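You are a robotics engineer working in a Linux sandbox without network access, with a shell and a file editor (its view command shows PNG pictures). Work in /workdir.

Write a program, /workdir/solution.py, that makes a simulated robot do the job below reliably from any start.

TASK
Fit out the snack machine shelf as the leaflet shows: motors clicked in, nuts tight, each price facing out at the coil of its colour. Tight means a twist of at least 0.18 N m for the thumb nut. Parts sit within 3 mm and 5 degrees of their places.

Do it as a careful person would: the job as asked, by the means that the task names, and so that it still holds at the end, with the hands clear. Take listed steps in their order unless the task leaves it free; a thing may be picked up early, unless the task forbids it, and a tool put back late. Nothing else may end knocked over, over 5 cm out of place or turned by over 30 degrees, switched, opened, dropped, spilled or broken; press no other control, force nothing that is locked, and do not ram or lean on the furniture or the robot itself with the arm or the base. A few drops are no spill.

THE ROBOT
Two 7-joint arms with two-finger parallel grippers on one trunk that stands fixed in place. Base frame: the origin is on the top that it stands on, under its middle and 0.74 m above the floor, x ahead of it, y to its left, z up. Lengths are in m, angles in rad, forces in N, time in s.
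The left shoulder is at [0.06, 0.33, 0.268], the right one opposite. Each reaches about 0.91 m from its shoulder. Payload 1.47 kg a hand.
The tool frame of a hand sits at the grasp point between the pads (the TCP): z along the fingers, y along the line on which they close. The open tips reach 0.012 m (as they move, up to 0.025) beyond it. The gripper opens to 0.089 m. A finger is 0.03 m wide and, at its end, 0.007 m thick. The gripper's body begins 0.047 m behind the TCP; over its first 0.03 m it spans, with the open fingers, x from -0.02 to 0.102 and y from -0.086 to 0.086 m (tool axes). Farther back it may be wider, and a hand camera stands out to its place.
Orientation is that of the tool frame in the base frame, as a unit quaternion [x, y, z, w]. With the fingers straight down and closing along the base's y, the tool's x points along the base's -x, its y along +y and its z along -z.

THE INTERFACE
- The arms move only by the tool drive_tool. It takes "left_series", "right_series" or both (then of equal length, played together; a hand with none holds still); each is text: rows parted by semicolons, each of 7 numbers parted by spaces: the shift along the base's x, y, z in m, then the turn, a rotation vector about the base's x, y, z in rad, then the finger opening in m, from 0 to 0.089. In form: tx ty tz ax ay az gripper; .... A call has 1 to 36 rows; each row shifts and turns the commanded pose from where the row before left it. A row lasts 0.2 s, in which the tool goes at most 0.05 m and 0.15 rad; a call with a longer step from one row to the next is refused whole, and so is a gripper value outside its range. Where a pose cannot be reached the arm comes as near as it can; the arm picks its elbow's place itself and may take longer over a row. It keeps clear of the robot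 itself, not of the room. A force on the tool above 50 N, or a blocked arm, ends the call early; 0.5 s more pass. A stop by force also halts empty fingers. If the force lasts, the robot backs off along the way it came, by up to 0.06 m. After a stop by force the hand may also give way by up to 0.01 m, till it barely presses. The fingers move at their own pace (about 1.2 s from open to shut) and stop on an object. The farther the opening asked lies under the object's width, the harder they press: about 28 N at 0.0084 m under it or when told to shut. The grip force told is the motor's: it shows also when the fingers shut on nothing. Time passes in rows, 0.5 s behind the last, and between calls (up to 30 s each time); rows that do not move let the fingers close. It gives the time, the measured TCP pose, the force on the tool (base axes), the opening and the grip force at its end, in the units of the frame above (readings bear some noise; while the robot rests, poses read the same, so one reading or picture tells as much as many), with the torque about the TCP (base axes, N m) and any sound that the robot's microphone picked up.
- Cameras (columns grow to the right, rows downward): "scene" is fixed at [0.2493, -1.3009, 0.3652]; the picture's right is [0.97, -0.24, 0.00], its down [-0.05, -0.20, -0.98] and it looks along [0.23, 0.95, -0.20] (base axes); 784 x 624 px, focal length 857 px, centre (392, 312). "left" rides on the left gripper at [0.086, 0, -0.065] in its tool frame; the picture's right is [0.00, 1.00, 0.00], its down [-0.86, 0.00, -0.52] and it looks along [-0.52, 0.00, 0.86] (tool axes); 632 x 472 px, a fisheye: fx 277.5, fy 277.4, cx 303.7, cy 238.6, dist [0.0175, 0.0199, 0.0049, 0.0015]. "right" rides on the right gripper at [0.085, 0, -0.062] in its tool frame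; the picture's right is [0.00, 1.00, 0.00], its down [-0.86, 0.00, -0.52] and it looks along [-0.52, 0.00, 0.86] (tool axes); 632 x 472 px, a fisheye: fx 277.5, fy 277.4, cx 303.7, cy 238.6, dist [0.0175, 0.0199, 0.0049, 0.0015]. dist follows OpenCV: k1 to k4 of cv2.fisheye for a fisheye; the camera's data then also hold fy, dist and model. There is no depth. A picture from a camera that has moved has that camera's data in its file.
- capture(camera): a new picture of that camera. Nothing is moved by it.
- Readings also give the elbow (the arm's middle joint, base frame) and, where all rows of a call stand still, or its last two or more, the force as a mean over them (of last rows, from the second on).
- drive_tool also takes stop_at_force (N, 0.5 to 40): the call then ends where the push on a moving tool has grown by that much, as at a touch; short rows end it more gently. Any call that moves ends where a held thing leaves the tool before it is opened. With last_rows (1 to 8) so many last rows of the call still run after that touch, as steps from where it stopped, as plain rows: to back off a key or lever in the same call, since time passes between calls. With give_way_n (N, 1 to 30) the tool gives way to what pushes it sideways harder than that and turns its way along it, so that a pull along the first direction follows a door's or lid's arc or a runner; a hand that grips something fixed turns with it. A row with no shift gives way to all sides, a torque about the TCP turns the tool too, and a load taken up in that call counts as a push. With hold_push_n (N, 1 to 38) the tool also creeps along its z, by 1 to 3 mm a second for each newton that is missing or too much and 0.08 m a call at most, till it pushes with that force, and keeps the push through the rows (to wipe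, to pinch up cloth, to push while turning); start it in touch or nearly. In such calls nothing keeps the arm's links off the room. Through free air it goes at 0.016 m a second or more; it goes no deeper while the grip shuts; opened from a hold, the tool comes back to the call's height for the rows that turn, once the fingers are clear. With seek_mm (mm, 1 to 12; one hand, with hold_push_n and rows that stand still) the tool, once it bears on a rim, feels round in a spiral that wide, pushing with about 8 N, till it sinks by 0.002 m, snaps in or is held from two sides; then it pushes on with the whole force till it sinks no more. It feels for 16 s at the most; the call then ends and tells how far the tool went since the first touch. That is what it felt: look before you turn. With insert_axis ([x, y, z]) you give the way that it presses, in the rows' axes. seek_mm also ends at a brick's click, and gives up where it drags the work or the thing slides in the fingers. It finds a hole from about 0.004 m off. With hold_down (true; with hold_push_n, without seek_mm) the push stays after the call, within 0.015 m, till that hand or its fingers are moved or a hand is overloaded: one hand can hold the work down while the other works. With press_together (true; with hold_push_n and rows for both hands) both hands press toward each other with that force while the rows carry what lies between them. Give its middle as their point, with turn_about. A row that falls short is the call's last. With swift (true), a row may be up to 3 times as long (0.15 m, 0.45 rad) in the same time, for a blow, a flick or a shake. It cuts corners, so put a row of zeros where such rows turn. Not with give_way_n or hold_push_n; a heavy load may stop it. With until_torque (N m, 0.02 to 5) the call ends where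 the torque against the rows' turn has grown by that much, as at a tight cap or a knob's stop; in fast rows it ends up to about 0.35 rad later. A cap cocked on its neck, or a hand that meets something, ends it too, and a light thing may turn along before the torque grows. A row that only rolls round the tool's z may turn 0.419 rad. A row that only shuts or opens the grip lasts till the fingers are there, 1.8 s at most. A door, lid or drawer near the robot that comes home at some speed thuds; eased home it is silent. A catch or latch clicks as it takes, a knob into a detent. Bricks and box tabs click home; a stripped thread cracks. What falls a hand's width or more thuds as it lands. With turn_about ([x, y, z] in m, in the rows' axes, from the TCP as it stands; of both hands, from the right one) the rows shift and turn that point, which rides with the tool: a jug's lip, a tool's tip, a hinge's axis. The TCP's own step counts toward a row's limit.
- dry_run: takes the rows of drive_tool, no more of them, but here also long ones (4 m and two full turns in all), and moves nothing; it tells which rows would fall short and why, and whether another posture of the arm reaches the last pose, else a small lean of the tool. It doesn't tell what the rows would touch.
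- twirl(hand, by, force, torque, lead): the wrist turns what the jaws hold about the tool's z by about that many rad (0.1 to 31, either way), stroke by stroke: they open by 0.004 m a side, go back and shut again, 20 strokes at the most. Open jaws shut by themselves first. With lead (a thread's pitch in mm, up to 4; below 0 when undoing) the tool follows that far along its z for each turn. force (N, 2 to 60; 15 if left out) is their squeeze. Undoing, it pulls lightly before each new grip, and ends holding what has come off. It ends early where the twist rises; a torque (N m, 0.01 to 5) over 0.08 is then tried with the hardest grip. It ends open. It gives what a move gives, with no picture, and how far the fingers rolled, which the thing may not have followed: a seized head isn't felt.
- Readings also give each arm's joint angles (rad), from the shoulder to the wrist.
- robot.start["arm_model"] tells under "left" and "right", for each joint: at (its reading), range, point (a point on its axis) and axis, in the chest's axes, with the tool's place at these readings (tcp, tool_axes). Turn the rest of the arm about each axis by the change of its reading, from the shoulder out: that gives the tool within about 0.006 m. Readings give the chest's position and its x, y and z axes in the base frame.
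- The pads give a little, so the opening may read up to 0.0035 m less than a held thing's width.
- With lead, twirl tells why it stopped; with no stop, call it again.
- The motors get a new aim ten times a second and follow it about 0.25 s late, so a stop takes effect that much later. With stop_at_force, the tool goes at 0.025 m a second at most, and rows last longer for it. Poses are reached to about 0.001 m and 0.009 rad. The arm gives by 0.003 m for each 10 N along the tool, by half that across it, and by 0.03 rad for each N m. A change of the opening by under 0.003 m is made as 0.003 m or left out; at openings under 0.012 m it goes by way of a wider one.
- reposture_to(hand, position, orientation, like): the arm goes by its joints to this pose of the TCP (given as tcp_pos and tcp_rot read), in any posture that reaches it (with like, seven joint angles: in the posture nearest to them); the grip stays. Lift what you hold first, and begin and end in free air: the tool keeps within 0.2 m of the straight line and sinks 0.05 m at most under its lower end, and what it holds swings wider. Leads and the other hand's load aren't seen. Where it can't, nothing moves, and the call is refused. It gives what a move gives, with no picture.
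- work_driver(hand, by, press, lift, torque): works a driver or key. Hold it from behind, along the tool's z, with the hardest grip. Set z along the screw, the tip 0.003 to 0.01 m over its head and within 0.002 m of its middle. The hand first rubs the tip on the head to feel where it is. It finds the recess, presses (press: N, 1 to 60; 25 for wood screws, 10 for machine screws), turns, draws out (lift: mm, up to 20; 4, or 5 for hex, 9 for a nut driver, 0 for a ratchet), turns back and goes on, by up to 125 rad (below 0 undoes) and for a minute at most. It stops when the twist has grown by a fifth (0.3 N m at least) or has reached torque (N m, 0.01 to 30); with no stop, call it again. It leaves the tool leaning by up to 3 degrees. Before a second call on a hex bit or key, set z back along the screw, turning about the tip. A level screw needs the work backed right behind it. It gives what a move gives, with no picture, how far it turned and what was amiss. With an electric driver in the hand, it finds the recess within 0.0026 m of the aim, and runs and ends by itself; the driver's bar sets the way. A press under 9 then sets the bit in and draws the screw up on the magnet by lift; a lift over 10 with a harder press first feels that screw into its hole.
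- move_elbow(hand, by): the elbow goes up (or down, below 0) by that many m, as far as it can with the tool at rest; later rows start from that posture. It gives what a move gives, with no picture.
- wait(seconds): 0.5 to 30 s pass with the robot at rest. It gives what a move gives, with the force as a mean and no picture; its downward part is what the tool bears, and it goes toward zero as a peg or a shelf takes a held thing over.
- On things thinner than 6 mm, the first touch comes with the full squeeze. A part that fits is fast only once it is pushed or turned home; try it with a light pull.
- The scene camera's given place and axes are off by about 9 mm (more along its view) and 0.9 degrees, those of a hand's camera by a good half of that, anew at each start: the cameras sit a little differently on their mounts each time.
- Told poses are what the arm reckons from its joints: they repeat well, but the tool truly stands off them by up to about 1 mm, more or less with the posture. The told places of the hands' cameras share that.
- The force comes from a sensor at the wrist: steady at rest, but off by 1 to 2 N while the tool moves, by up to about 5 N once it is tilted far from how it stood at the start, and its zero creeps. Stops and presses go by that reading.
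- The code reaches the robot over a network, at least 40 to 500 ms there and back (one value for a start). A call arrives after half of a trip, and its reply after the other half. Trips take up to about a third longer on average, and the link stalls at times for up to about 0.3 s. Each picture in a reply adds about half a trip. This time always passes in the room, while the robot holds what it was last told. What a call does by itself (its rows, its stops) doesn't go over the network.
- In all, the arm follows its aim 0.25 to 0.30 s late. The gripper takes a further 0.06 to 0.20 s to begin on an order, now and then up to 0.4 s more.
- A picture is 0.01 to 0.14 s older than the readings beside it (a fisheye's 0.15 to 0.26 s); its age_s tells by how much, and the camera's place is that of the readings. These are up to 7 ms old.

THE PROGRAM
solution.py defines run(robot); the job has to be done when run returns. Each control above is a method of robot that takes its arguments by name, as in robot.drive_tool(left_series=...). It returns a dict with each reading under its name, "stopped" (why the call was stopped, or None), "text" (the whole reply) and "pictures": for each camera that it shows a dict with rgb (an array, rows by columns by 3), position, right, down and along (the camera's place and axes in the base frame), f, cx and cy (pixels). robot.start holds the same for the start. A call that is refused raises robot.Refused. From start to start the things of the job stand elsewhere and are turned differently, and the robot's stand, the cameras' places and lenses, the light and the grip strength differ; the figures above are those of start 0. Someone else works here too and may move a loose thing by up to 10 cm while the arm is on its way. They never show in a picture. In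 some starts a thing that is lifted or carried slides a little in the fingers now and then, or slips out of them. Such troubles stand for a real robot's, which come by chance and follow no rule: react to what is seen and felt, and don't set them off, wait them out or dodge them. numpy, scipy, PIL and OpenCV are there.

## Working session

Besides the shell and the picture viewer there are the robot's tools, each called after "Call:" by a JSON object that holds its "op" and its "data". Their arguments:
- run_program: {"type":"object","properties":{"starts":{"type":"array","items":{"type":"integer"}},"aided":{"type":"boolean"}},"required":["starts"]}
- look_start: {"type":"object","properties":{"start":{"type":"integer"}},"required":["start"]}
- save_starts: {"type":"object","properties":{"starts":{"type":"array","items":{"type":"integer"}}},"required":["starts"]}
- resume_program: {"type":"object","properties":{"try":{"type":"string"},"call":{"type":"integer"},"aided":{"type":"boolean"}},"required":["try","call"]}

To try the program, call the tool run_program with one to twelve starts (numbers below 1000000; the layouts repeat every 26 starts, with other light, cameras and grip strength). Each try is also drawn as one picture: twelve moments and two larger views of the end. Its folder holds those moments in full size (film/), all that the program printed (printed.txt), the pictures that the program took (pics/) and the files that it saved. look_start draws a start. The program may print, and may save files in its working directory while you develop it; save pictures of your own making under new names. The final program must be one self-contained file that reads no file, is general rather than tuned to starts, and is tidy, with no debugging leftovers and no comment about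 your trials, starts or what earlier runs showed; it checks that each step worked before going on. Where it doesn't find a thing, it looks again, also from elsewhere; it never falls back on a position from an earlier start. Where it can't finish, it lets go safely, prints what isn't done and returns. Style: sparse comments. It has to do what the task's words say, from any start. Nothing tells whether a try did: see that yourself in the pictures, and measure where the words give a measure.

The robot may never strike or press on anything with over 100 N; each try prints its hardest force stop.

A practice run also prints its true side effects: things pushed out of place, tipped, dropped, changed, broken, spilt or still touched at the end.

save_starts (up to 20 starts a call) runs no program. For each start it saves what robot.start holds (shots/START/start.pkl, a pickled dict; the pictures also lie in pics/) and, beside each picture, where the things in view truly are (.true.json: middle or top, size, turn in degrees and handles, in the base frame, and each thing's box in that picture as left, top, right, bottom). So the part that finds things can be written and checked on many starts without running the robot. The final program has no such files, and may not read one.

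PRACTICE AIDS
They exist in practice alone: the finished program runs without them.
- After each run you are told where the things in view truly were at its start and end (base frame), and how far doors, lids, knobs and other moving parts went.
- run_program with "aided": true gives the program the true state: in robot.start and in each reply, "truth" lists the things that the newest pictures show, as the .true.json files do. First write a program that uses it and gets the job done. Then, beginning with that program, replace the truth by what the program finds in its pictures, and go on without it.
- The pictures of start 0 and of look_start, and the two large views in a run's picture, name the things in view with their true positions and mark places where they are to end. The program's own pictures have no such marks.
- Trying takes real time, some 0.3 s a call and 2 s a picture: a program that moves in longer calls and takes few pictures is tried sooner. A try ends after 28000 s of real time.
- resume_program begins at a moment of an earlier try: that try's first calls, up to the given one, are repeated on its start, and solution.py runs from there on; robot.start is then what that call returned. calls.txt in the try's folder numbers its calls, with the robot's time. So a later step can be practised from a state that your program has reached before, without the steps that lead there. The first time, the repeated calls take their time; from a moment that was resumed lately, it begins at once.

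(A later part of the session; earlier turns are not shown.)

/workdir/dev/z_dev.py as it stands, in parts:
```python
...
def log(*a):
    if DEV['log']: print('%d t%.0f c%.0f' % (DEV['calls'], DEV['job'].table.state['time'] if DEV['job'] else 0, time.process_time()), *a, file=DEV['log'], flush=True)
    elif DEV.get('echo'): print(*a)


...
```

```bash
cd /workdir; cat > dev/sum.sh <<'E'
#!/bin/bash
# compact per-run summary
for r in "$@"; do echo -n "$(basename $r): "; awk '/ATTEMPT/{k=substr($6,1,3); if($8!="")k=substr($6,1,1)"tag"; else if($7=="coil")k=substr($6,1,1)"coil"; if($5!=n){printf " |%s",k; n=$5}} /PLAN/{printf " %s", ($0~/final/)?"F":"r"} /lower short/{ if($6>2.3) printf " %s",$6 } /SIDE/{printf " S"} /seek_mm/{printf " k"} /inspect/{printf "i"} /SNAG/{printf " [%s:%s %s %s@%s]",$6,$(NF-2),$(NF-1),$NF,$1} /END/{print " END",$2,$3,$8}' n=-1 $r/log.txt; done
E
chmod +x dev/sum.sh; dev/sum.sh runs/020_*| cut -c1-900; grep -v "  \. \|snap\|gauge" runs/020_start10/log.txt | awk '$1>150' | cut -c1-170 | head -50
```

```text
020_start1:  |div Fi |div Fi |mot r F |mot r F |mot r r F |rcoil Fi |ycoil F [take:the grasp missed@292] Fi |gcoil Fi |cov Fi |thu Fi |thu Fi |rtag Fi |ytag Fi |gtag Fi END t1250 c120 226
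020_start10:  |div Fi |div F 19.7 Sii |mot r F 5.6 k [insert:arm fell short@175] [bring:no clear way@176] [bring:no clear way@177] [bring:no clear way@178] F |mot r r [bring:no clear way@227] r [size_up:something has moved@242] r F 8.0 k |mot r [plan:to take it@313] [plan:to take it@313] [plan:to take it@313] [plan:to take it@313] [plan:to take it@313] [plan:to take it@313] [plan:to take it@313] [plan:to take it@313] [plan:to take it@313] [plan:to take it@313] [plan:to take it@313] [plan:to take it@313] [plan:to take it@313] END t782 c504 228
020_start12:  |div Fii |div Fi |mot r r r F |mot r F |mot r F |rcoil Fi |ycoil Fi |gcoil Fi |cov Fi |thu Fi |thu Fi |rtag Fi |ytag Fii |gtag F [size_up:something has moved@488] Fii END t1436 c138 224
020_start4:  |div Fi |div Fi |mot r r F |mot r F |mot r F |rcoil Fi |ycoil Fi |gcoil Fi |cov Fi |thu Fi |thu F [tighten:not get tight@389] F |rtag Fii |ytag Fii |gtag Fi END t1311 c200 224
020_start7:  |div Fi |div Fii |mot F |mot r F |mot r [bring:the measured one@199] r r [size_up:something has moved@225] r F |rcoil Fi |ycoil Fi |gcoil F 9.2i |cov Fi |thu Fi |thu F [tighten:not get tight@412] F |rtag Fii |ytag F 8.6 Si |gtag Fii END t1370 c149 225
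020_start8:  |div F [bring:the measured one@73] Fi |div Fi |mot F |mot r 2.4 F [size_up:something has moved@174] F 12.4 k 12.5 k S 11.5 k S 7.7 k |mot r F |rcoil Fi |ycoil Fi |gcoil Fi |cov Fi |thu Fi |thu Fiii [verify:in its seat@421] F |rtag Fi |ytag Fi |gtag Fi END t1396 c116 226
152 t361 c73 ATTEMPT 2 motor
152 t361 c73 PLAN motor final pick right g0 c1.4 gape44 back85 put right g0 c8.4 gape44 back85 lift52
156 t366 c73 refit True motor [-0.0, -0.0, 0.9] [-1.5 -1.1  0. ] ERR [0.0, -2.0, -0.0] yaw0 tilt 0/0
171 t396 c74 lower short 5.6 off [ 0.1 -1.8  5.5]
175 t420 c74 SNAG in insert the arm fell short
175 t420 c74 ATTEMPT 2 motor
176 t421 c74 SNAG in bring no clear way
176 t421 c74 ATTEMPT 2 motor
177 t423 c74 SNAG in bring no clear way
177 t423 c74 ATTEMPT 2 motor
178 t425 c74 SNAG in bring no clear way
178 t425 c74 ATTEMPT 2 motor
180 t428 c74 LOSE motor
187 t439 c75 search motor m432 l277 e0.64 c0.61 x457  ERR [2.0, 1.0, -2.0] yaw-1 tilt 0/0
187 t439 c75 PLAN motor final pick right g0 c5.7 gape44 back85 put right g0 c5.7 gape44 back85 lift0
191 t445 c76 refit True motor [0.0, -0.0, 0.0] [-0. -0.  0.] ERR [2.0, 1.0, -2.0] yaw-1 tilt 0/0
200 t466 c76 ATTEMPT 3 motor
200 t466 c78 PLAN motor rest pick right g34 c0.9 gape64 back85 put right g34 c17.1 gape64 back85 lift24
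204 t473 c78 refit True motor [0.0, 0.0, -0.2] [-0.3 -0.7 -0. ] ERR [2.0, -0.0, -1.0] yaw0 tilt 90/90
215 t498 c78 lower short -0.1 off [ 0.  -0.3 -0.1]
218 t504 c78 ATTEMPT 3 motor
218 t504 c88 PLAN motor rest pick right g43 c3.7 gape64 back85 put right g43 c14.9 gape64 back85 lift24
222 t520 c89 refit True motor [0.0, -0.0, -0.8] [ 1.6 -1.3 -0. ] ERR [2.0, -1.0, -1.0] yaw-1 tilt 90/90
227 t533 c89 SNAG in bring no clear way
227 t533 c89 ATTEMPT 3 motor
229 t535 c89   ! reposture_to REFUSED it found no way there; nothing moved
235 t546 c89 lower short -3.3 off [-0.2 -0.  -3.3]
238 t552 c99 PLAN motor rest pick right g43 c3.8 gape64 back85 put right g43 c15.4 gape64 back85 lift24
242 t568 c99 refit False motor [0.0, 0.0, 0.0] [0. 0. 0.] ERR [-6.0, -1.0, -1.0] yaw-2 tilt 90/90
242 t568 c99 LOSE motor
242 t568 c99 SNAG in size_up something has moved
242 t568 c99 ATTEMPT 3 motor
242 t568 c100 search motor m628 l423 e0.84 c0.83 x395  ERR [2.0, -1.0, -0.0] yaw-1 tilt 90/90
242 t568 c111 PLAN motor rest pick right g92 c3.8 gape64 back45 put right g92 c14.2 gape64 back85 lift24
248 t594 c114 refit True motor [0.0, -0.0, 0.0] [-0.5 -1.3 -0. ] ERR [2.0, -3.0, -0.0] yaw-1 tilt 90/90
255 t608 c114   ! reposture_to REFUSED it found no way there; nothing moved
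263 t625 c115 lower short 1.1 off [ 0.6 -0.5  1.1]
266 t630 c115 ATTEMPT 3 motor
266 t630 c115 PLAN motor final pick left g0 c1.4 gape44 back85 put left g0 c6.4 gape44 back85 lift52
272 t644 c116 refit True motor [-0.0, -0.0, 0.1] [-0.4  0.4 -0. ] ERR [1.0, -1.0, -0.0] yaw-0 tilt 0/0
283 t671 c116 lower short 8.0 off [-0.2  0.2  8. ]
291 t693 c117 ATTEMPT 4 motor
291 t693 c125 PLAN motor rest pick right g43 c1.2 gape64 back85 put right g43 c9.0 gape64 back85 lift24
297 t712 c126 refit True motor [0.0, 0.0, 0.1] [ 0.7 -1.3  0. ] ERR [1.0, -3.0, -0.0] yaw-0 tilt 90/90
304 t728 c126   ! reposture_to REFUSED it found no way there; nothing moved
310 t742 c126 lower short 0.8 off [-0.1  0.   0.8]
313 t750 c126 ATTEMPT 4 motor
313 t750 c156 SNAG in plan no way to take it
313 t750 c156 ATTEMPT 4 motor
313 t750 c187 SNAG in plan no way to take it
```

```bash
cd /workdir && awk '$1>=166 && $1<=200' runs/020_start10/log.txt | grep "  \. " | cut -c1-230 | head -22; echo; awk '$1>=383 && $1<=392' runs/020_start4/log.txt | grep "  \. " | cut -c1-200;  awk '$1>=408 && $1<=413' runs/020_start7/log.txt | grep "  \. " | cut -c1-200; awk '$1>=405 && $1<=422' runs/020_start8/log.txt | grep "inspect\|twirl" | cut -c1-200
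```

```text
167 t386 c74   . drive r 1r  [260.5, -359.7, 128.5] F [-0.1, 1.0, -0.9] op 24.4   
168 t388 c74   . drive r 9r {'stop_at_force': 5} [261.2, -359.6, 93.8] F [0.2, 0.7, -1.0] op 24.4   
169 t390 c74   . drive r 11r {'stop_at_force': 5} [261.9, -359.5, 84.1] F [-0.5, 1.1, -0.1] op 24.4  stopped in row 8 (right hand): the force on the tool changed by as much as was asked; the commanded pose now l 
170 t393 c74   . drive r 7r {'stop_at_force': 5} [262.0, -359.5, 84.1] F [-0.3, 1.2, 0.6] op 24.4  stopped in row 4 (right hand): the force on the tool changed by as much as was asked; the commanded pose now l 
171 t395 c74   . drive r 7r {'stop_at_force': 5} [262.9, -359.5, 81.6] F [0.4, 0.8, -1.1] op 24.4  stopped in row 5 (right hand): the force on the tool changed by as much as was asked; the commanded pose now l 
172 t396 c74   . drive r 5r {'hold_push_n': 10, 'seek_mm': 4} [259.8, -361.5, 77.2] F [7.1, 1.9, 4.5] op 23.9   : [[1.0, 0.0, 0.0], [0.0, 1.0, -0.0001], [0.0, 0.0001, 1.0]]
173 t414 c74   . drive r 6r {'stop_at_force': 20} [259.8, -361.5, 77.2] F [7.2, 1.9, 4.3] op 23.9   
174 t416 c74   . drive r 3r  [254.8, -361.5, 85.3] F [0.6, 1.3, -0.9] op 23.9   
175 t418 c74   . drive r 2r  [259.8, -361.6, 83.2] F [-9.3, 4.2, 19.5] op 23.9   
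180 t427 c74   . drive r 4r {'stop_at_force': 3} [259.7, -361.1, 82.0] F [0.0, 1.1, -1.3] op 24.4  stopped in row 2 (right hand): the force on the tool changed by as much as was asked; the commanded pose now l 
181 t428 c74   . drive r 1r  [259.8, -361.2, 82.5] F [0.2, 1.4, 0.3] op 43.7   
182 t430 c74   . drive r 7r  [257.5, -361.8, 167.9] F [0.2, 0.8, -0.1] op 43.7   
183 t432 c74   . drive r 1r  [257.5, -362.0, 167.6] F [0.1, 1.1, -0.1] op 49.6   
184 t434 c75   . repos r 1r  [266.9, -373.5, 168.5] F [-0.1, 0.9, 0.1] op 49.6   
185 t436 c75   . drive r 2r  [266.7, -373.4, 168.3] F [0.0, 0.8, 0.0] op 88.4   
188 t439 c75   . repos r 1r  [260.3, -359.2, 160.9] F [0.2, 1.0, 0.4] op 88.4   
189 t443 c75   . drive r 2r  [260.1, -359.2, 160.8] F [0.2, 1.1, -0.1] op 49.6   
192 t445 c76   . drive r 1r  [260.1, -359.2, 160.8] F [0.2, 0.9, 0.1] op 43.7   
193 t447 c76   . drive r 16r {'stop_at_force': 5} [260.3, -359.2, 99.9] F [0.6, 1.2, 0.7] op 43.7   
194 t452 c76   . drive r 13r {'stop_at_force': 5} [261.1, -359.1, 76.0] F [0.4, 1.0, 3.5] op 43.7   
195 t455 c76   . drive r 1r  [261.8, -359.3, 77.4] F [0.3, 2.4, 5.1] op 24.4   
196 t457 c76   . drive r 6r {'stop_at_force': 20} [260.0, -358.6, 76.5] F [-2.4, 2.5, 1.6] op 23.9 snap stopped in row 5 (right hand): the force on the tool changed by as much as was asked; the commanded pose now l 

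383 t951 c189   . drive r 5r {'stop_at_force': 3} [465.8, -80.6, 114.9] F [-1.1, 0.2, -0.1] op 24.0   
384 t953 c189   . drive r 9r {'stop_at_force': 3} [465.6, -81.0, 102.7] F [-1.3, 0.1, 0.3] op 24.0  stopped in row 9 (right hand): the force on the tool changed by as much as was asked; the commanded 
385 t955 c189   . twirl r 1r  [466.2, -81.3, 101.2] F [-1.1, 0.1, -0.1] op 37.2   fingers rolled: 9.006|strokes: 4
386 t985 c189   . drive r 1r {'stop_at_force': 8} [465.0, -81.0, 100.1] F [-1.2, 0.2, -0.1] op 37.2   
387 t986 c189   . twirl r 1r  [464.6, -81.0, 97.9] F [-1.2, 0.1, -0.1] op 36.0   fingers rolled: 9.006|strokes: 5
388 t1026 c189   . drive r 1r {'stop_at_force': 8} [465.7, -81.1, 99.4] F [-1.2, 0.2, -0.4] op 36.0   
389 t1027 c189   . twirl r 1r  [464.2, -82.0, 104.1] F [-1.3, -0.1, 0.0] op 84.8   fingers rolled: 9.006|strokes: 5
391 t1085 c189   . drive r 1r  [464.2, -82.0, 104.1] F [-1.1, -0.1, 0.1] op 84.8   
392 t1086 c189   . drive r 7r  [464.6, -81.8, 189.9] F [-1.4, -0.2, 0.0] op 84.8   
408 t1010 c132   . twirl r 1r  [424.3, -49.4, 98.7] F [-1.1, 0.5, -0.6] op 35.9   fingers rolled: 9.006|strokes: 5
409 t1049 c132   . drive r 1r {'stop_at_force': 8} [423.3, -47.5, 99.2] F [-1.2, 0.5, -0.6] op 35.9   
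410 t1050 c132   . twirl r 1r  [423.5, -49.6, 100.4] F [0.2, 0.4, 1.2] op 36.3   fingers rolled: 9.006|strokes: 5
411 t1092 c132   . drive r 2r {'stop_at_force': 8} [423.7, -48.6, 100.7] F [-1.7, -2.5, 3.6] op 35.9   
412 t1093 c132   . twirl r 1r  [424.8, -50.4, 99.6] F [1.2, -1.1, -1.7] op 56.1   fingers rolled: 9.006|strokes: 5
406 t1151 c109   . twirl r 1r  [491.0, -346.9, 99.5] F [-1.3, -1.5, 0.5] op 36.0   fingers rolled: 9.006|strokes: 5
408 t1191 c109   . twirl r 1r  [491.6, -346.3, 98.7] F [-1.1, 0.6, 0.3] op 36.4  the twist at the wrist rose to the torque asked for fingers rolled: 1.745|strokes: 3|stopped: the twist at the wrist ro
413 t1215 c110 inspect thumb nut m184 l-1 e0.44 c0.79 x98  ERR [1.0, -2.0, 3.0] yaw-97 tilt 4/0 off [1.8 3.9 3.1] [0.4, -4.1, 1.9]
417 t1222 c110 inspect thumb nut m395 l-1 e0.47 c0.82 x194  ERR [-1.0, -0.0, -0.0] yaw-95 tilt 1/0 off [ 0.1  2.5 -0.4] [0.6, -1.3, 3.3]
421 t1231 c111 inspect thumb nut m608 l-1 e0.49 c0.84 x287  ERR [-1.0, -0.0, -1.0] yaw-99 tilt 2/0 off [ 0.2  2.5 -0.7] [-0.5, -1.9, -0.8]
```

```bash
cd /workdir && awk '$1>=182 && $1<=225' runs/020_start8/log.txt | grep -v "snap$\|snap right\|snap left" | cut -c1-190 | grep -v "drive r [0-9]*r  \[" | head -40; grep -h "inspect" runs/020_start*/log.txt | grep "tag\|divider" | cut -d' ' -f5- | sed 's/ l-1//;s/ERR.*off/off/;s/price //' | awk '{split($0,a,"off"); gsub(/[\[\],]/," ",a[2]); split(a[2],b," "); if (b[1]^2+b[2]^2+b[3]^2>1.5 || b[4]^2+b[5]^2+b[6]^2>6) print}' | cut -c1-110
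```

```text
182 t418 c85   . drive r 3r {'stop_at_force': 14} [393.8, -487.6, 81.4] F [-0.6, 0.3, -0.9] op 23.9   
185 t425 c85 gauge_load  [2.9 0.1 0.4] [0.0, -1.2, -0.0] ERR [-1.0, -3.0, 5.0] yaw0 tilt 2/0
185 t425 c85 gauge_shelf 0.62 [0.1, -0.1, 0.0] r[-0.0, 0.0, -0.0] view [-0.  -0.   0.2]
187 t426 c85   . drive r 9r {'stop_at_force': 5} [497.0, -307.1, 93.3] F [-0.6, 0.4, -0.6] op 23.9   
188 t429 c85   . drive r 11r {'stop_at_force': 5} [498.9, -306.1, 88.3] F [-1.0, 0.1, 0.8] op 23.9  stopped in row 5 (right hand): the force on the tool changed by as much as was asked; the 
189 t431 c85   . drive r 9r {'stop_at_force': 5} [498.9, -306.0, 88.3] F [-0.9, 0.2, 0.8] op 23.9  stopped in row 4 (right hand): the force on the tool changed by as much as was asked; the c
190 t432 c85   . drive r 9r {'stop_at_force': 5} [499.6, -305.5, 88.2] F [-1.2, 0.0, 0.6] op 23.9  stopped in row 4 (right hand): the force on the tool changed by as much as was asked; the c
190 t434 c85 lower short 12.4 off [-1.3  1.7 12.4]
191 t434 c85   . drive r 5r {'hold_push_n': 10, 'seek_mm': 4} [497.1, -308.2, 81.7] F [-0.9, -0.1, 2.1] op 23.9  stopped in row 5 (right hand): it sank and bears again, or is held from two s
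192 t439 c85   . drive r 4r {'stop_at_force': 5} [497.3, -308.1, 81.7] F [-1.0, 0.3, 1.3] op 23.9  stopped in row 3 (right hand): the force on the tool changed by as much as was asked; the c
195 t444 c85 gauge_load  [ 0.  -0.1  0. ] [0.0, -0.0, -0.0] ERR [-1.0, -2.0, 4.0] yaw-0 tilt 1/2
195 t444 c85 gauge_shelf 0.65 [0.1, -0.1, 0.0] r[-0.0, -0.0, 0.0] view [-0.  -0.   0.2]
197 t445 c85   . drive r 9r {'stop_at_force': 5} [497.8, -306.8, 93.0] F [-0.6, 0.5, -0.7] op 23.9   
198 t448 c85   . drive r 11r {'stop_at_force': 5} [498.0, -306.8, 88.3] F [-1.0, 0.4, 0.8] op 23.9  stopped in row 6 (right hand): the force on the tool changed by as much as was asked; the 
198 t450 c85 lower short 12.5 off [ 0.   0.3 12.5]
199 t450 c85   . drive r 5r {'hold_push_n': 10, 'seek_mm': 4} [497.8, -309.4, 81.4] F [-1.0, 0.3, 1.3] op 23.9  stopped in row 5 (right hand): it sank and bears again, or is held from two si
200 t455 c85   . drive r 4r {'stop_at_force': 5} [498.2, -309.5, 81.4] F [-0.9, 0.2, 1.0] op 23.9  stopped in row 3 (right hand): the force on the tool changed by as much as was asked; the c
202 t458 c86   . repos l 1r  [389.2, -210.3, 233.9] F [-0.9, 0.6, 0.2] op 50.0   
203 t464 c86   . drive l 2r  [389.3, -210.2, 234.1] F [-0.8, 0.6, 0.3] op 88.7   
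206 t467 c87   . repos l 1r  [219.8, 53.2, 440.1] F [-0.3, 0.3, -0.1] op 88.7   
207 t470 c87   . drive l 2r  [220.3, 53.0, 440.1] F [-0.4, 0.1, 0.0] op 88.7   
209 t473 c87 gauge_load SIDE [-0.9 -0.   0.7] [0.1, -0.6, -0.0] ERR [-1.0, -1.0, 4.0] yaw0 tilt 1/0
209 t473 c87 gauge_shelf 0.65 [-0.1, 0.1, 0.0] r[-0.0, 0.0, -0.0] view [0.  0.  0.2]
211 t475 c87   . drive r 9r {'stop_at_force': 5} [497.7, -307.2, 93.5] F [-0.7, 0.4, -0.6] op 23.9   
212 t477 c87   . drive r 11r {'stop_at_force': 5} [498.2, -307.0, 88.0] F [-1.0, 0.3, 0.7] op 23.9  stopped in row 7 (right hand): the force on the tool changed by as much as was asked; the 
212 t480 c87 lower short 11.5 off [-0.2  0.4 11.5]
213 t480 c87   . drive r 5r {'hold_push_n': 10, 'seek_mm': 4} [497.7, -310.3, 81.1] F [-0.8, 0.1, 1.3] op 23.9  stopped in row 5 (right hand): it sank and bears again, or is held from two si
214 t484 c87   . drive r 4r {'stop_at_force': 5} [498.2, -309.8, 81.0] F [-1.4, 0.3, 1.1] op 23.9  stopped in row 3 (right hand): the force on the tool changed by as much as was asked; the c
216 t487 c88   . repos l 1r  [389.1, -210.3, 234.0] F [-0.6, 0.5, 0.2] op 88.7   
217 t490 c88   . drive l 2r  [389.1, -210.0, 234.0] F [-0.5, 0.6, 0.3] op 88.7   
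220 t493 c88   . repos l 1r  [220.3, 53.1, 440.5] F [-0.2, -0.1, 0.0] op 88.7   
221 t497 c88   . drive l 2r  [220.7, 52.8, 440.1] F [-0.2, -0.1, -0.2] op 88.7   
223 t500 c89 gauge_load SIDE [0.  0.2 3.6] [-0.7, 1.7, 0.4] ERR [-0.0, -2.0, -0.0] yaw-0 tilt 1/0
223 t500 c89 gauge_shelf 0.65 [-0.0, 0.1, 0.0] r[-0.0, 0.0, -0.0] view [-0.   0.   0.3]
225 t501 c89   . drive r 9r {'stop_at_force': 5} [497.1, -308.6, 97.6] F [-0.5, 0.5, -0.9] op 23.9   
divider m366 e0.87 c0.10 x399  off [-2.2 -0.  -0.2] [-0.1, 0.6, -0.2]
divider m550 e0.79 c0.08 x695  off [-1.7 -0.   0. ] [-0.1, 0.8, -0.1]
divider m549 e0.70 c0.37 x294  off [-5.5  0.6 -1.4] [-0.6, 6.5, 0.6]
yellow tag m131 e0.68 c0.28 x102  off [-0.5 -0.5 -0.4] [1.3, 179.7, 0.1]
red tag m170 e0.71 c0.37 x102  off [ 0.8 -2.7 -1.6] [-1.1, 0.2, -0.8]
yellow tag m156 e0.48 c0.43 x98  off [ 0.4 -1.2 -3.1] [-0.0, -179.9, 0.7]
divider m-107 e0.74 c-0.23 x405  off [-2.1  0.9 -0.3] [0.1, 0.8, -0.2]
divider m-177 e0.67 c-0.18 x696  off [-1.4  0.5 -0.1] [0.1, 0.7, -0.6]
red tag m129 e0.71 c0.25 x101  off [ 0.1 -0.9 -0.9] [-0.1, -179.8, -0.3]
green tag m81 e0.43 c0.15 x166  off [-0.4 -1.5  1. ] [-180.0, -0.1, 0.5]
```

```bash
cd /workdir; wc src/*.py; cat src/a_math.py src/b_shape.py src/c_kin.py src/d_parts.py
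```

```text
    76    205   1667 src/a_math.py
   100    636   5289 src/b_shape.py
    62    370   2876 src/c_kin.py
   227   1736  12076 src/d_parts.py
   332   1911  16366 src/e_arm.py
   260   1542  13713 src/f_view.py
   297   2365  18411 src/g_find.py
   355   2242  19161 src/h_cell.py
   179   1287  10180 src/i_plan.py
   180    905   8482 src/j_act.py
   102    409   3906 src/k_job.py
  2170  13608 112127 total
"""Fit out the snack machine shelf: dividers, motors, coils, cover, thumb nuts, price tags."""
import functools
import itertools

import cv2
import numpy as np
from scipy.sparse.csgraph import dijkstra
from scipy.spatial import ConvexHull, cKDTree
from scipy.spatial.transform import Rotation

MM = 0.001
X, Y, Z = np.eye(3)


# ---------------------------------------------------------------- frames

def frame(rotation=np.eye(3), origin=(0, 0, 0)):
    T = np.eye(4)
    T[:3, :3] = rotation
    T[:3, 3] = origin
    return T


def shift(x=0.0, y=0.0, z=0.0):
    return frame(origin=(x, y, z))


def turn(axis, angle):
    return frame(Rotation.from_rotvec(np.asarray(axis, float) * angle).as_matrix())


def twist(v):
    return frame(Rotation.from_rotvec(v[3:]).as_matrix(), v[:3])


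def untwist(T):
    return np.r_[T[:3, 3], Rotation.from_matrix(T[:3, :3]).as_rotvec()]


def inv(T):
    return frame(T[:3, :3].T, -T[:3, :3].T @ T[:3, 3])


def carry(T, points):
    return np.asarray(points, float) @ T[:3, :3].T + T[:3, 3]


def moved(T, by):
    return shift(*by) @ T


def unit(v):
    v = np.asarray(v, float)
    return v / np.maximum(np.linalg.norm(v, axis=-1, keepdims=True), 1e-12)


def norm(v):
    return np.linalg.norm(v, axis=-1)


def wrap(angle):
    return (angle + np.pi) % (2 * np.pi) - np.pi


def heading(T):
    return np.arctan2(T[1, 0], T[0, 0])


def planar(x, y, yaw):
    return shift(x, y) @ turn(Z, yaw)


def hanging(position, yaw, lean=0.0):
    """Tool pose with the fingers down; the camera is on the side that yaw points to and rises with lean."""
    return shift(*position) @ turn(Z, yaw) @ turn(X, np.pi) @ turn(Y, lean)


# ---------------------------------------------------------------- shapes

class Solid:
    """A convex body, given by its corners in mm."""

    def __init__(self, corners, colour):
        self.corners, self.colour = np.array(corners, float) * MM, colour
        hull = ConvexHull(self.corners)
        self.triangles, self.normals = self.corners[hull.simplices], hull.equations[:, :3]
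        first = np.unique(np.round(hull.equations, 6) + 0.0, axis=0, return_index=True)[1]
        self.planes = hull.equations[np.sort(first)]
        on = np.abs(self.corners @ self.planes[:, :3].T + self.planes[:, 3]) < 1e-7
        self.edges = [(*np.flatnonzero(on[:, i] & on[:, j])[:2], i, j)
                      for i, j in itertools.combinations(range(len(self.planes)), 2)
                      if (on[:, i] & on[:, j]).sum() > 1]
        self.outline = np.vstack([np.linspace(self.corners[a], self.corners[b], 6) for a, b, _, _ in self.edges])


def box(xs, ys, zs, colour):
    return Solid(list(itertools.product(xs, ys, zs)), colour)


def prism(outline, axis, span, colour):
    return Solid([np.insert(np.array(p, float), axis, s) for s in span for p in outline], colour)


def ring(radius, count, centre=(0, 0), phase=0.0):
    angles = (np.arange(count) + phase) * 2 * np.pi / count
    return np.c_[np.cos(angles), np.sin(angles)] * radius + centre


class Shape:
    """Convex solids and a wire, sampled along their edges and over their faces."""

    def __init__(self, solids, step=3.0, wire=None, wire_radius=0.0):
        self.solids, self.step = solids, step * MM
        self.corners = np.vstack([s.corners for s in solids])
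        self.planes = np.vstack([s.planes for s in solids])
        self.starts = np.cumsum([0] + [len(s.planes) for s in solids[:-1]])
        self.sample_edges(step * MM)
        self.sample_faces(2 * step * MM)
        self.wire = np.zeros((0, 3)) if wire is None else wire * MM
        self.wire_runs = self.wire if wire is None else unit(np.gradient(wire, axis=0))
        self.wire_radius = wire_radius * MM
        self.cloud = np.vstack([self.corners, self.points, self.patches] + [
            self.wire + sense * self.wire_radius * side for sense in (1, -1) for side in (Y, np.cross(self.wire_runs, Y))])
        self.middle = (self.cloud.min(0) + self.cloud.max(0)) / 2
        self.radius = norm(self.cloud - self.middle).max()

    def sample_edges(self, step):
        rows, offset = [], 0
        for s in self.solids:
            for a, b, i, j in s.edges:
                length = norm(s.corners[a] - s.corners[b])
                count = int(round(length / step)) or int(length > 0.9 * MM)
                rows += [[a + offset, b + offset, (k + 0.5) / count, *s.planes[i, :3], *s.planes[j, :3]]
                         for k in range(count)]
            offset += len(s.corners)
        rows = np.array(rows)
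        a, b = self.corners[rows[:, 0].astype(int)], self.corners[rows[:, 1].astype(int)]
        points, n1, n2 = a + (b - a) * rows[:, 2:3], rows[:, 3:6], rows[:, 6:9]
        bend = (n1 * n2).sum(1, keepdims=True)
        out1, out2, e = unit(n2 - bend * n1), unit(n1 - bend * n2), 0.05 * MM
        flush = [self.inside(points + e * (out - n)) & ~self.inside(points + e * (out + n))
                 for out, n in ((out1, n1), (out2, n2))]
        buried = self.inside(points + e * (n1 - out1)) & self.inside(points + e * (n2 - out2))
        keep = ~(flush[0] | flush[1] | buried)
        self.rows, self.points, self.tangents = rows[keep, :3], points[keep], unit(b - a)[keep]
        self.sides, self.sharp = np.stack([n1, n2], 1)[keep], bend[keep, 0] < 0.8

    def sample_faces(self, step):
        random, found = np.random.default_rng(0), []
        for s in self.solids:
            sides = s.triangles[:, 1:] - s.triangles[:, :1]
            areas = norm(np.cross(sides[:, 0], sides[:, 1])) / 2
            count = int(areas.sum() / step ** 2) + 1
            pick = np.searchsorted(np.cumsum(areas), (np.arange(count) + 0.5) / count * areas.sum())
            points = np.einsum('nk,nkd->nd', random.dirichlet((1, 1, 1), count), s.triangles[pick])
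            found.append(np.c_[points, s.normals[pick], np.full(count, s.colour)])
        found = np.vstack(found)
        found = found[~self.inside(found[:, :3] + 0.05 * MM * found[:, 3:6])]
        self.patches, self.patch_normals, self.patch_colours = found[:, :3], found[:, 3:6], found[:, 6].astype(int)

    def gap(self, points):
        """A lower bound of the distance from each point to the solids; negative inside."""
        heights = points @ self.planes[:, :3].T + self.planes[:, 3]
        return np.maximum.reduceat(heights, self.starts, axis=1).min(1)

    def inside(self, points):
        return self.gap(points) < 0

    def hides(self, eye, points, grown=-0.06 * MM):
        near = self.planes[:, :3] @ eye + self.planes[:, 3] - grown
        far = points @ self.planes[:, :3].T + self.planes[:, 3] - grown
        cut = near / np.where(np.abs(near - far) < 1e-12, 1e-12, near - far)
        enter = np.where(near > 0, np.where(far > 0, 2.0, cut), 0.0)
        leave = np.where((near <= 0) & (far > 0), cut, 1.0)
        return (np.maximum.reduceat(enter, self.starts, axis=1) < np.minimum.reduceat(leave, self.starts, axis=1)).any(1)


# ---------------------------------------------------------------- arm kinematics

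def spin(axis, angles):
    K = np.cross(np.eye(3), axis)
    return np.eye(3) + np.sin(angles)[:, None, None] * K + (1 - np.cos(angles))[:, None, None] * (K @ K)


class Chain:
    def __init__(self, model, chest):
        self.at = np.array(model['at'])
        self.range = np.array(model['range'])
        self.points = carry(chest, model['point'])
        self.axes = unit(model['axis']) @ chest[:3, :3].T
        self.tool = chest @ frame(Rotation.from_matrix(np.array(model['tool_axes']).T).as_matrix(), model['tcp'])
        self.shoulder = self.points[0]
        self.sense = np.sign(self.axes[0, 2])

    def forward(self, q):
        q = np.atleast_2d(q) - self.at
        R, t = np.tile(np.eye(3), (len(q), 1, 1)), np.zeros((len(q), 3))
        points, axes = [], []
        for i in range(7):
            points.append(R @ self.points[i] + t)
            axes.append(R @ self.axes[i])
            R = R @ spin(self.axes[i], q[:, i])
            t = points[-1] - R @ self.points[i]
        T = np.tile(np.eye(4), (len(q), 1, 1))
        T[:, :3, :3] = R @ self.tool[:3, :3]
        T[:, :3, 3] = R @ self.tool[:3, 3] + t
        return T, np.stack(points, 1), np.stack(axes, 1)

    def settle(self, goals, q, rounds=30):
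        """Newton steps toward the goals with the elbow's swing (third joint) held."""
        q, free = np.array(q, float), [0, 1, 3, 4, 5, 6]
        for _ in range(rounds):
            T, points, axes = self.forward(q)
            swing = Rotation.from_matrix(goals[:, :3, :3] @ T[:, :3, :3].transpose(0, 2, 1)).as_rotvec()
            error = np.c_[goals[:, :3, 3] - T[:, :3, 3], 0.2 * swing]
            miss = norm(error)
            if miss.max() < 1e-5:
                break
            J = np.concatenate([np.cross(axes, T[:, None, :3, 3] - points), 0.2 * axes], 2)[:, free]
            step = np.linalg.solve(J @ J.transpose(0, 2, 1) + 1e-4 * np.eye(6), J @ error[..., None])[..., 0]
            q[:, free] += step / np.maximum(1, np.abs(step).max(1, keepdims=True) / 0.4)
        return q, miss < 5e-4

    def seeds(self, goals, swing, wrist):
        reach = goals[:, :3, 3] - 0.2 * goals[:, :3, 2] - self.shoulder
        azimuth = np.arctan2(reach[:, 1], reach[:, 0])
        far = np.clip(np.hypot(reach[:, 0], reach[:, 1]), 0.2, 0.75)
        q = np.zeros((len(goals), 7))
        q[:, 0] = self.sense * azimuth - swing * 0.8
        q[:, 1], q[:, 2], q[:, 3] = 2.6 * far - 1.15, swing, 3.4 - 2.6 * far
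        q[:, 4], q[:, 5] = wrist, 1.0
        rest = self.forward(q)[0][:, :3, :3].transpose(0, 2, 1) @ goals[:, :3, :3]
        q[:, 6] = self.sense * np.arctan2(rest[:, 1, 0] - rest[:, 0, 1], rest[:, 0, 0] + rest[:, 1, 1])
        return q

    def room(self, q):
        return np.minimum(q - self.range[:, 0], self.range[:, 1] - q)



# ---------------------------------------------------------------- the parts (mm)

WOOD, DARK, BLACK, GREY, STEEL, WHITE, IVORY, BLUE, RED, YELLOW, GREEN = range(11)
UNSEEN = 255
LANES = {RED: -72, YELLOW: 0, GREEN: 72}
TURNS = {RED: 4, YELLOW: 5, GREEN: 7}
NAMES = {RED: 'red', YELLOW: 'yellow', GREEN: 'green'}
FLOOR, STUD_Y, POST_TOP, POCKET_Y = 5.8, 101.9, 63.5, -120.4


def tip(opening):
    """How far the finger tips reach beyond the TCP."""
    return (np.sqrt(55 ** 2 - (opening / MM / 2 - 9) ** 2) - 30.5) * MM


def hand_boxes(opening):
    o, t = opening / MM / 2, tip(opening) / MM
    finger = [((-15.6, 15.6), (o, o + 7), (t - 39, t)), ((-7.7, 7.7), (o, o + 14), (t - 39, t - 7.3)),
              ((-17, 17), (max(o - 16, 0), o + 22), (-50, t - 37)), ((-12, 12), (0, o + 36), (-60, min(t - 50, -36)))]
    body = [((-22, 22), (-64 - 0.55 * o, 64 + 0.55 * o), (-82, -45)), ((-42, 42), (-55, 55), (-160, -75)),
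            ((20, 105), (-19, 19), (-135, -44)), ((-66, -20), (-26, 26), (-135, -86))]
    return np.array(finger + [(x, (-y[1], -y[0]), z) for x, y, z in finger] + body) * MM


def finger_shape(opening):
    o, t = opening / MM / 2, tip(opening) / MM
    plate = [(s * x, z) for s in (1, -1) for x, z in ((13.6, t), (15.6, t - 2), (15.6, t - 39))]
    return Shape([solid for s in (1, -1) for solid in (
        prism(plate, 1, (s * (o + 0.2), s * (o + 7)), BLACK),
        box((-7.7, 7.7), (s * (o + 7), s * (o + 13.9)), (t - 39, t - 7.3), BLACK))], 2.0)


class Grasp:
    def __init__(self, pose, width, gapes, cost, firm):
        self.pose, self.width, self.gapes, self.cost, self.firm = pose, width * MM, np.array(gapes) * MM, cost, firm


def pinches(point, across, toward, leans, width, depth, spares=(20, 12, 7), cost=0.0, firm=False, sides=(0,)):
    """Grasps that close along across at a point, their tips depth beyond it. Firm ones may fit the part."""
    found = []
    for lean, sense, side in itertools.product(np.radians(leans), (1, -1), sides):
        axes = np.c_[np.cross(sense * across, toward), sense * across, toward]
        pose = shift(*np.array(point) * MM) @ turn(across, lean) @ frame(axes)
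        found.append(Grasp(pose @ shift(side * MM, 0, depth * MM - tip(width * MM)), width,
                           [np.clip(width + s, 12.5, 88) for s in spares], cost + abs(side) / 20 + firm * 2 * abs(lean), firm))
    return found


def resting(shape, down):
    T = frame(Rotation.align_vectors([-Z], [down])[0].as_matrix())
    return moved(T, (0, 0, -carry(T, shape.corners)[:, 2].min()))


def turns_about(point, axes, angles):
    centre = shift(*np.array(point) * MM)
    return [centre @ turn(axis, angle) @ inv(centre) for axis in axes for angle in np.radians(angles)]


class Kind:
    """A shape with the ways it can lie, be held and be mistaken. The rise takes it clear of its seat."""

    def __init__(self, name, colour, shape, downs=(-Z,), grasps=(), twins=(0.0,), rise=0.0, mixups=()):
        self.name, self.colour, self.shape, self.grasps, self.rise = name, colour, shape, list(grasps), rise * MM
        self.rests = [resting(shape, np.array(down, float)) for down in downs]
        self.twins, self.mixups = [turn(Z, angle) for angle in twins], list(mixups)
        self.hull = shape.cloud[ConvexHull(shape.cloud).vertices]
        self.bounds = np.stack([shape.cloud.min(0), shape.cloud.max(0)], 1)
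        marked = shape.patches[shape.patch_colours == colour]
        self.mark, self.mark_size = marked.mean(0), np.sort(np.ptp(marked, axis=0))[1] * 0.6

    def foot(self, pose):
        return carry(pose, self.shape.corners)[:, 2].min()


def shelf_kind():
    solids = [box((-108.2, 108.2), (-126, 123), (0, FLOOR), DARK), box((-108.2, 108.2), (123, 126), (0, 17), DARK),
              box((-108.2, 108.2), (-126, -114.4), (FLOOR, 9.1), DARK),
              box((-108.2, 108.2), (71.9, 75.9), (FLOOR, 23.2), DARK)]
    solids += [box(xs, (71.9, 75.9), (23.2, 37.2), DARK) for xs in ((-108.2, -78), (-66, -6), (6, 66), (78, 108.2))]
    for s in (1, -1):
        solids.append(box((s * 108.2, s * 111), (-126, 123), (0, 37), DARK))
        for x in LANES.values():
            edge = POCKET_Y + s * 5.8
            solids += [
                prism(ring(2.8, 8, (x + s * 12, 103.8)), 2, (FLOOR, 13), STEEL),
                prism([(x + s * u, z) for u, z in ((26.5, 9.1), (26.5, 20.2), (24.6, 20.2), (23.5, 17.7), (23.5, 9.1))],
                      1, (-126, -114.4), DARK),
                prism([(edge - s * v, z) for v, z in ((0, 9.1), (0, 20.2), (1.8, 20.2), (2.9, 17.7), (2.9, 9.1))],
                      0, (x - 26.5, x + 26.5), DARK)]
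        for x, ys in itertools.product((-36, 36), ((-110.45, -102.4), (64, 71.9))):
            cheek = ((5.35, FLOOR), (5.35, 29.1), (3.8, 29.1), (2.46, 25.4), (2.46, FLOOR))
            solids.append(prism([(x + s * u, z) for u, z in cheek], 1, ys, DARK))
        solids += [prism(ring(7, 6, (s * 36, STUD_Y), 0.5), 2, (FLOOR, POST_TOP), STEEL),
                   prism(ring(2.8, 12, (s * 36, STUD_Y)), 2, (POST_TOP, 76), STEEL),
                   box((s * 30.65, s * 41.35), (-114.1, -110.45), (FLOOR, 29.1), DARK)]
    return Kind('shelf', DARK, Shape(solids), mixups=turns_about((0, 0, 0), [Z], (90, 180, 270)))


def divider_kind():
    outline = [(-90.25, 0), (-90.25, 35.5), (-66.25, 56), (90.25, 56), (90.25, 0)]
    grasps = []
    for y in (0, -25, 25, -50, 50, 70):
        grasps += pinches((0, y, 45), X, -Z, (0, -15, 15, -30, 30), 4, 11, cost=abs(y) / 25, firm=True)
    for y in (0, -25, 25):
        grasps += pinches((0, y, 28), Z, X, (0, 180), 56, 1.5, cost=abs(y) / 50)
    return Kind('divider', GREY, Shape([prism(outline, 0, (-2, 2), GREY)]), (-Z, X, -X), grasps, rise=26,
                mixups=turns_about((0, 0, 28), np.eye(3), [180]))


def motor_kind():
    solids = [box((-20, 20), (-15, 12), (0, 11), BLUE), box((-19.8, 19.8), (-11.8, 11.8), (11, 56.8), BLUE),
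              box((-17, 17), (-9, 9), (56.8, 57.1), WHITE), box((-14, 14), (-27, -11.8), (11, 19), IVORY)]
    solids += [prism([(s * x, z) for x, z in ((14, 19), (14, 44), (5.9, 44), (4.4, 41), (4.4, 19))],
                     1, (-27, -11.8), IVORY) for s in (1, -1)]
    around = range(0, 360, 15)
    grasps = pinches((0, 0, 51), Y, -Z, (0,), 24, 5.5, firm=True)
    grasps += pinches((0, 0, 30), X, -Z, around, 40, 8, (24, 14, 8))
    grasps += pinches((0, 0, 44), X, -Z, around, 40, 8, (24, 14, 8), cost=0.6)
    grasps += pinches((0, -7.5, 28), Y, -Z, around, 39, 4, (24, 14, 8), cost=0.8)
    grasps += pinches((0, 0, 28.5), Z, X, range(0, 360, 30), 57, 6, cost=1.0)
    return Kind('motor', BLUE, Shape(solids, 2.0), (-Z, -Y, Y, X, -X, Z), grasps, rise=14,
                mixups=turns_about((0, 0, 28.5), np.eye(3), [180]))


def coil_kind(colour):
    pitch = 160 / TURNS[colour]

    def wire(t):
        angle = 2 * np.pi * (t + 0.75)
        return np.stack([25.5 * np.cos(angle), -4 - pitch * t, 27.2 + 25.5 * np.sin(angle)], -1)

    solids = [prism(ring(29.39, 8, (0, 27.2), 0.5), 1, (-6, 6), colour), box((-4, 4), (6, 28), (22.2, 32.2), colour)]
    grasps = []
    for t in np.arange(0.5, TURNS[colour], 1 / 24):
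        point = wire(t)
        inward = unit(np.array([0, point[1], 27.2]) - point)
        if abs(point[1] + 58) < 34:
            across = unit(np.cross(wire(t + 1e-3) - wire(t - 1e-3), inward))
            firm = inward[2] < -0.85
            cost = abs(point[1] + 58) / 15 + firm * 3 * abs(inward[0])
            grasps += pinches(point, across, inward, (0,), 4, min(pitch / 4.6, 6.5), (min(pitch - 14.5, 14), 6), cost, firm)
    helix = wire(np.linspace(0.1, TURNS[colour], 44 * TURNS[colour]))
    downs = [(np.sin(a), 0, -np.cos(a)) for a in np.arange(8) * np.pi / 4]
    return Kind(NAMES[colour] + ' coil', colour, Shape(solids, 2.5, helix, 2.0), downs, grasps, rise=30,
                mixups=turns_about((0, 0, 27.2), [Y], range(45, 360, 45)))


def cover_kind():
    solids = [box((-104, 104), (-24, 24), (0, 2.6), STEEL), box((-4, 4), (-18, 18), (2.6, 21), BLACK)]
    solids += [prism(ring(3.9, 8, (x, 0)), 2, (2.6, 2.8), STEEL) for x in (-36, 36)]
    grasps = pinches((0, 0, 13), X, -Z, (0,), 8, 8, firm=True)
    grasps += pinches((0, 0, 16), X, -Z, (-15, 15, -30, 30), 8, 5, firm=True)
    grasps += pinches((0, 0, 16), Y, -Z, (0, -15, 15, -30, 30), 36, 5, cost=1.5, firm=True)
    for x in (-25, 25):
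        grasps += pinches((x, 0, 1.3), Y, Z, (0, 180), 48, 1, cost=1.0)
    return Kind('cover', STEEL, Shape(solids), (-Z, (0.19, 0, 1), (0, 0.7, 1)), grasps, (0, np.pi), rise=16)


def nut_kind():
    solids = [prism(ring(12.2, 24), 2, (4, 16), BLACK), prism(ring(8, 16), 2, (0, 4), BLACK)]
    grasps = []
    for angle in np.radians(range(0, 180, 30)):
        across = np.array([np.cos(angle), np.sin(angle), 0])
        grasps += pinches((0, 0, 10), across, -Z, (0,), 24, 5, firm=True)
        grasps += pinches((0, 0, 10), across, -Z, (30, 60, 120, 150, 210, 240, 300, 330), 24, 3, sides=(-9, 9))
    return Kind('thumb nut', BLACK, Shape(solids, 2.0), (-Z, Z, X), grasps, np.arange(12) * np.pi / 6, rise=8,
                mixups=turns_about((0, 0, 8), [X], [180]))


def tag_kind(colour):
    solids = [box((-23, 23), (-2.4, 2.4), (0, 32), colour), box((-18, 18), (-2.6, -2.4), (14, 29), WHITE)]
    grasps = pinches((0, 0, 25), Y, -Z, (0,), 4.8, 6, firm=True)
    grasps += pinches((0, 0, 27), Y, -Z, (-20, 20), 4.8, 5, firm=True)
    grasps += pinches((0, 0, 8), X, Y, (0, 180), 46, 1.9) + pinches((0, 0, 16), Z, Y, (0, 180), 32, 1.9, cost=1.0)
    for y in (-0.9, 0.9):
        grasps += pinches((0, y, 23), X, -Z, (-45, 45), 46, 0, cost=0.5, sides=(-14, 14))
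    return Kind(NAMES[colour] + ' price tag', colour, Shape(solids, 2.0), (-Z, -Y, Y), grasps, rise=13,
                mixups=turns_about((0, 0, 16), np.eye(3), [180]))


@functools.lru_cache(12)
def hand_kind(millimetres):
    return Kind('hand', UNSEEN, Shape([box(*b, UNSEEN) for b in hand_boxes(millimetres * MM) / MM], 6.0))


SHELF, DIVIDER, MOTOR, COVER, NUT = shelf_kind(), divider_kind(), motor_kind(), cover_kind(), nut_kind()
COILS = {colour: coil_kind(colour) for colour in LANES}
TAGS = {colour: tag_kind(colour) for colour in LANES}
LEAFLET = Kind('leaflet', WHITE, Shape([prism([(-96.5, 1), (53.5, 264.4), (55, 263.4), (-95, 0)], 0, (-210, 210), WHITE),
                                        box((-210, 210), (-90, 96.5), (-3, 2), STEEL)], 6.0))
LEAFLET.rests = [np.eye(4)]
THIN = (DIVIDER, *TAGS.values())
RACK = Kind('rack', WOOD, Shape([box((-42, 42), (-60, 60), (0, 4), WOOD)]
                                + [box((-42, 42), (y - 6, y + 6), (4, 22), WOOD) for y in (-50, 50)]))
HOLDER = Kind('holder', WOOD, Shape([box((-30, 30), (-72, 72), (0, 4), WOOD)]
                                    + [box((-26, 26), (y - 5.5, y + 5.5), (4, 15), WOOD) for y in (-55, 0, 55)]))
FULL_RACK = Kind('rack of dividers', GREY, Shape(RACK.shape.solids + [
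    Solid(DIVIDER.shape.corners / MM + (x, 0, 8), GREY) for x in (-22, 22)]), mixups=[turn(Z, np.pi)])
COLUMN = Kind('column', WHITE, Shape([prism(ring(radius, 12), 2, zs, WHITE) for radius, zs in (
    (65, (0, 14)), (49, (14, 200)), (72, (200, 330)))] + [box((-95, -40), (-15, 15), (20, 60), WHITE)], 6.0))
MAST = Kind('mast', BLACK, Shape([
    prism(ring(47, 12), 2, (0, 60), BLACK), box((-128, 80), (-28, 28), (60, 116), BLACK),
    prism([(-24, 116), (24, 116), (-20, 800), (-130, 800)], 1, (-21, 21), BLACK)], 6.0))


class Thing:
    """A part at a pose in the base frame or, while an arm holds it, in that arm's tool frame."""

    def __init__(self, kind, pose):
        self.kind, self.pose = kind, pose
        self.arm = self.seat = None
        self.lost = self.tilted = self.checked = False
        self.haunts, self.failures, self.refits = [], {}, 0

    @property
    def middle(self):
        return carry(self.pose, self.kind.shape.middle)

    @property
    def placed(self):
        return self.pose if self.arm is None else self.arm.pose @ self.pose

    @property
    def cloud(self):
        return carry(self.placed, self.kind.shape.cloud)
```

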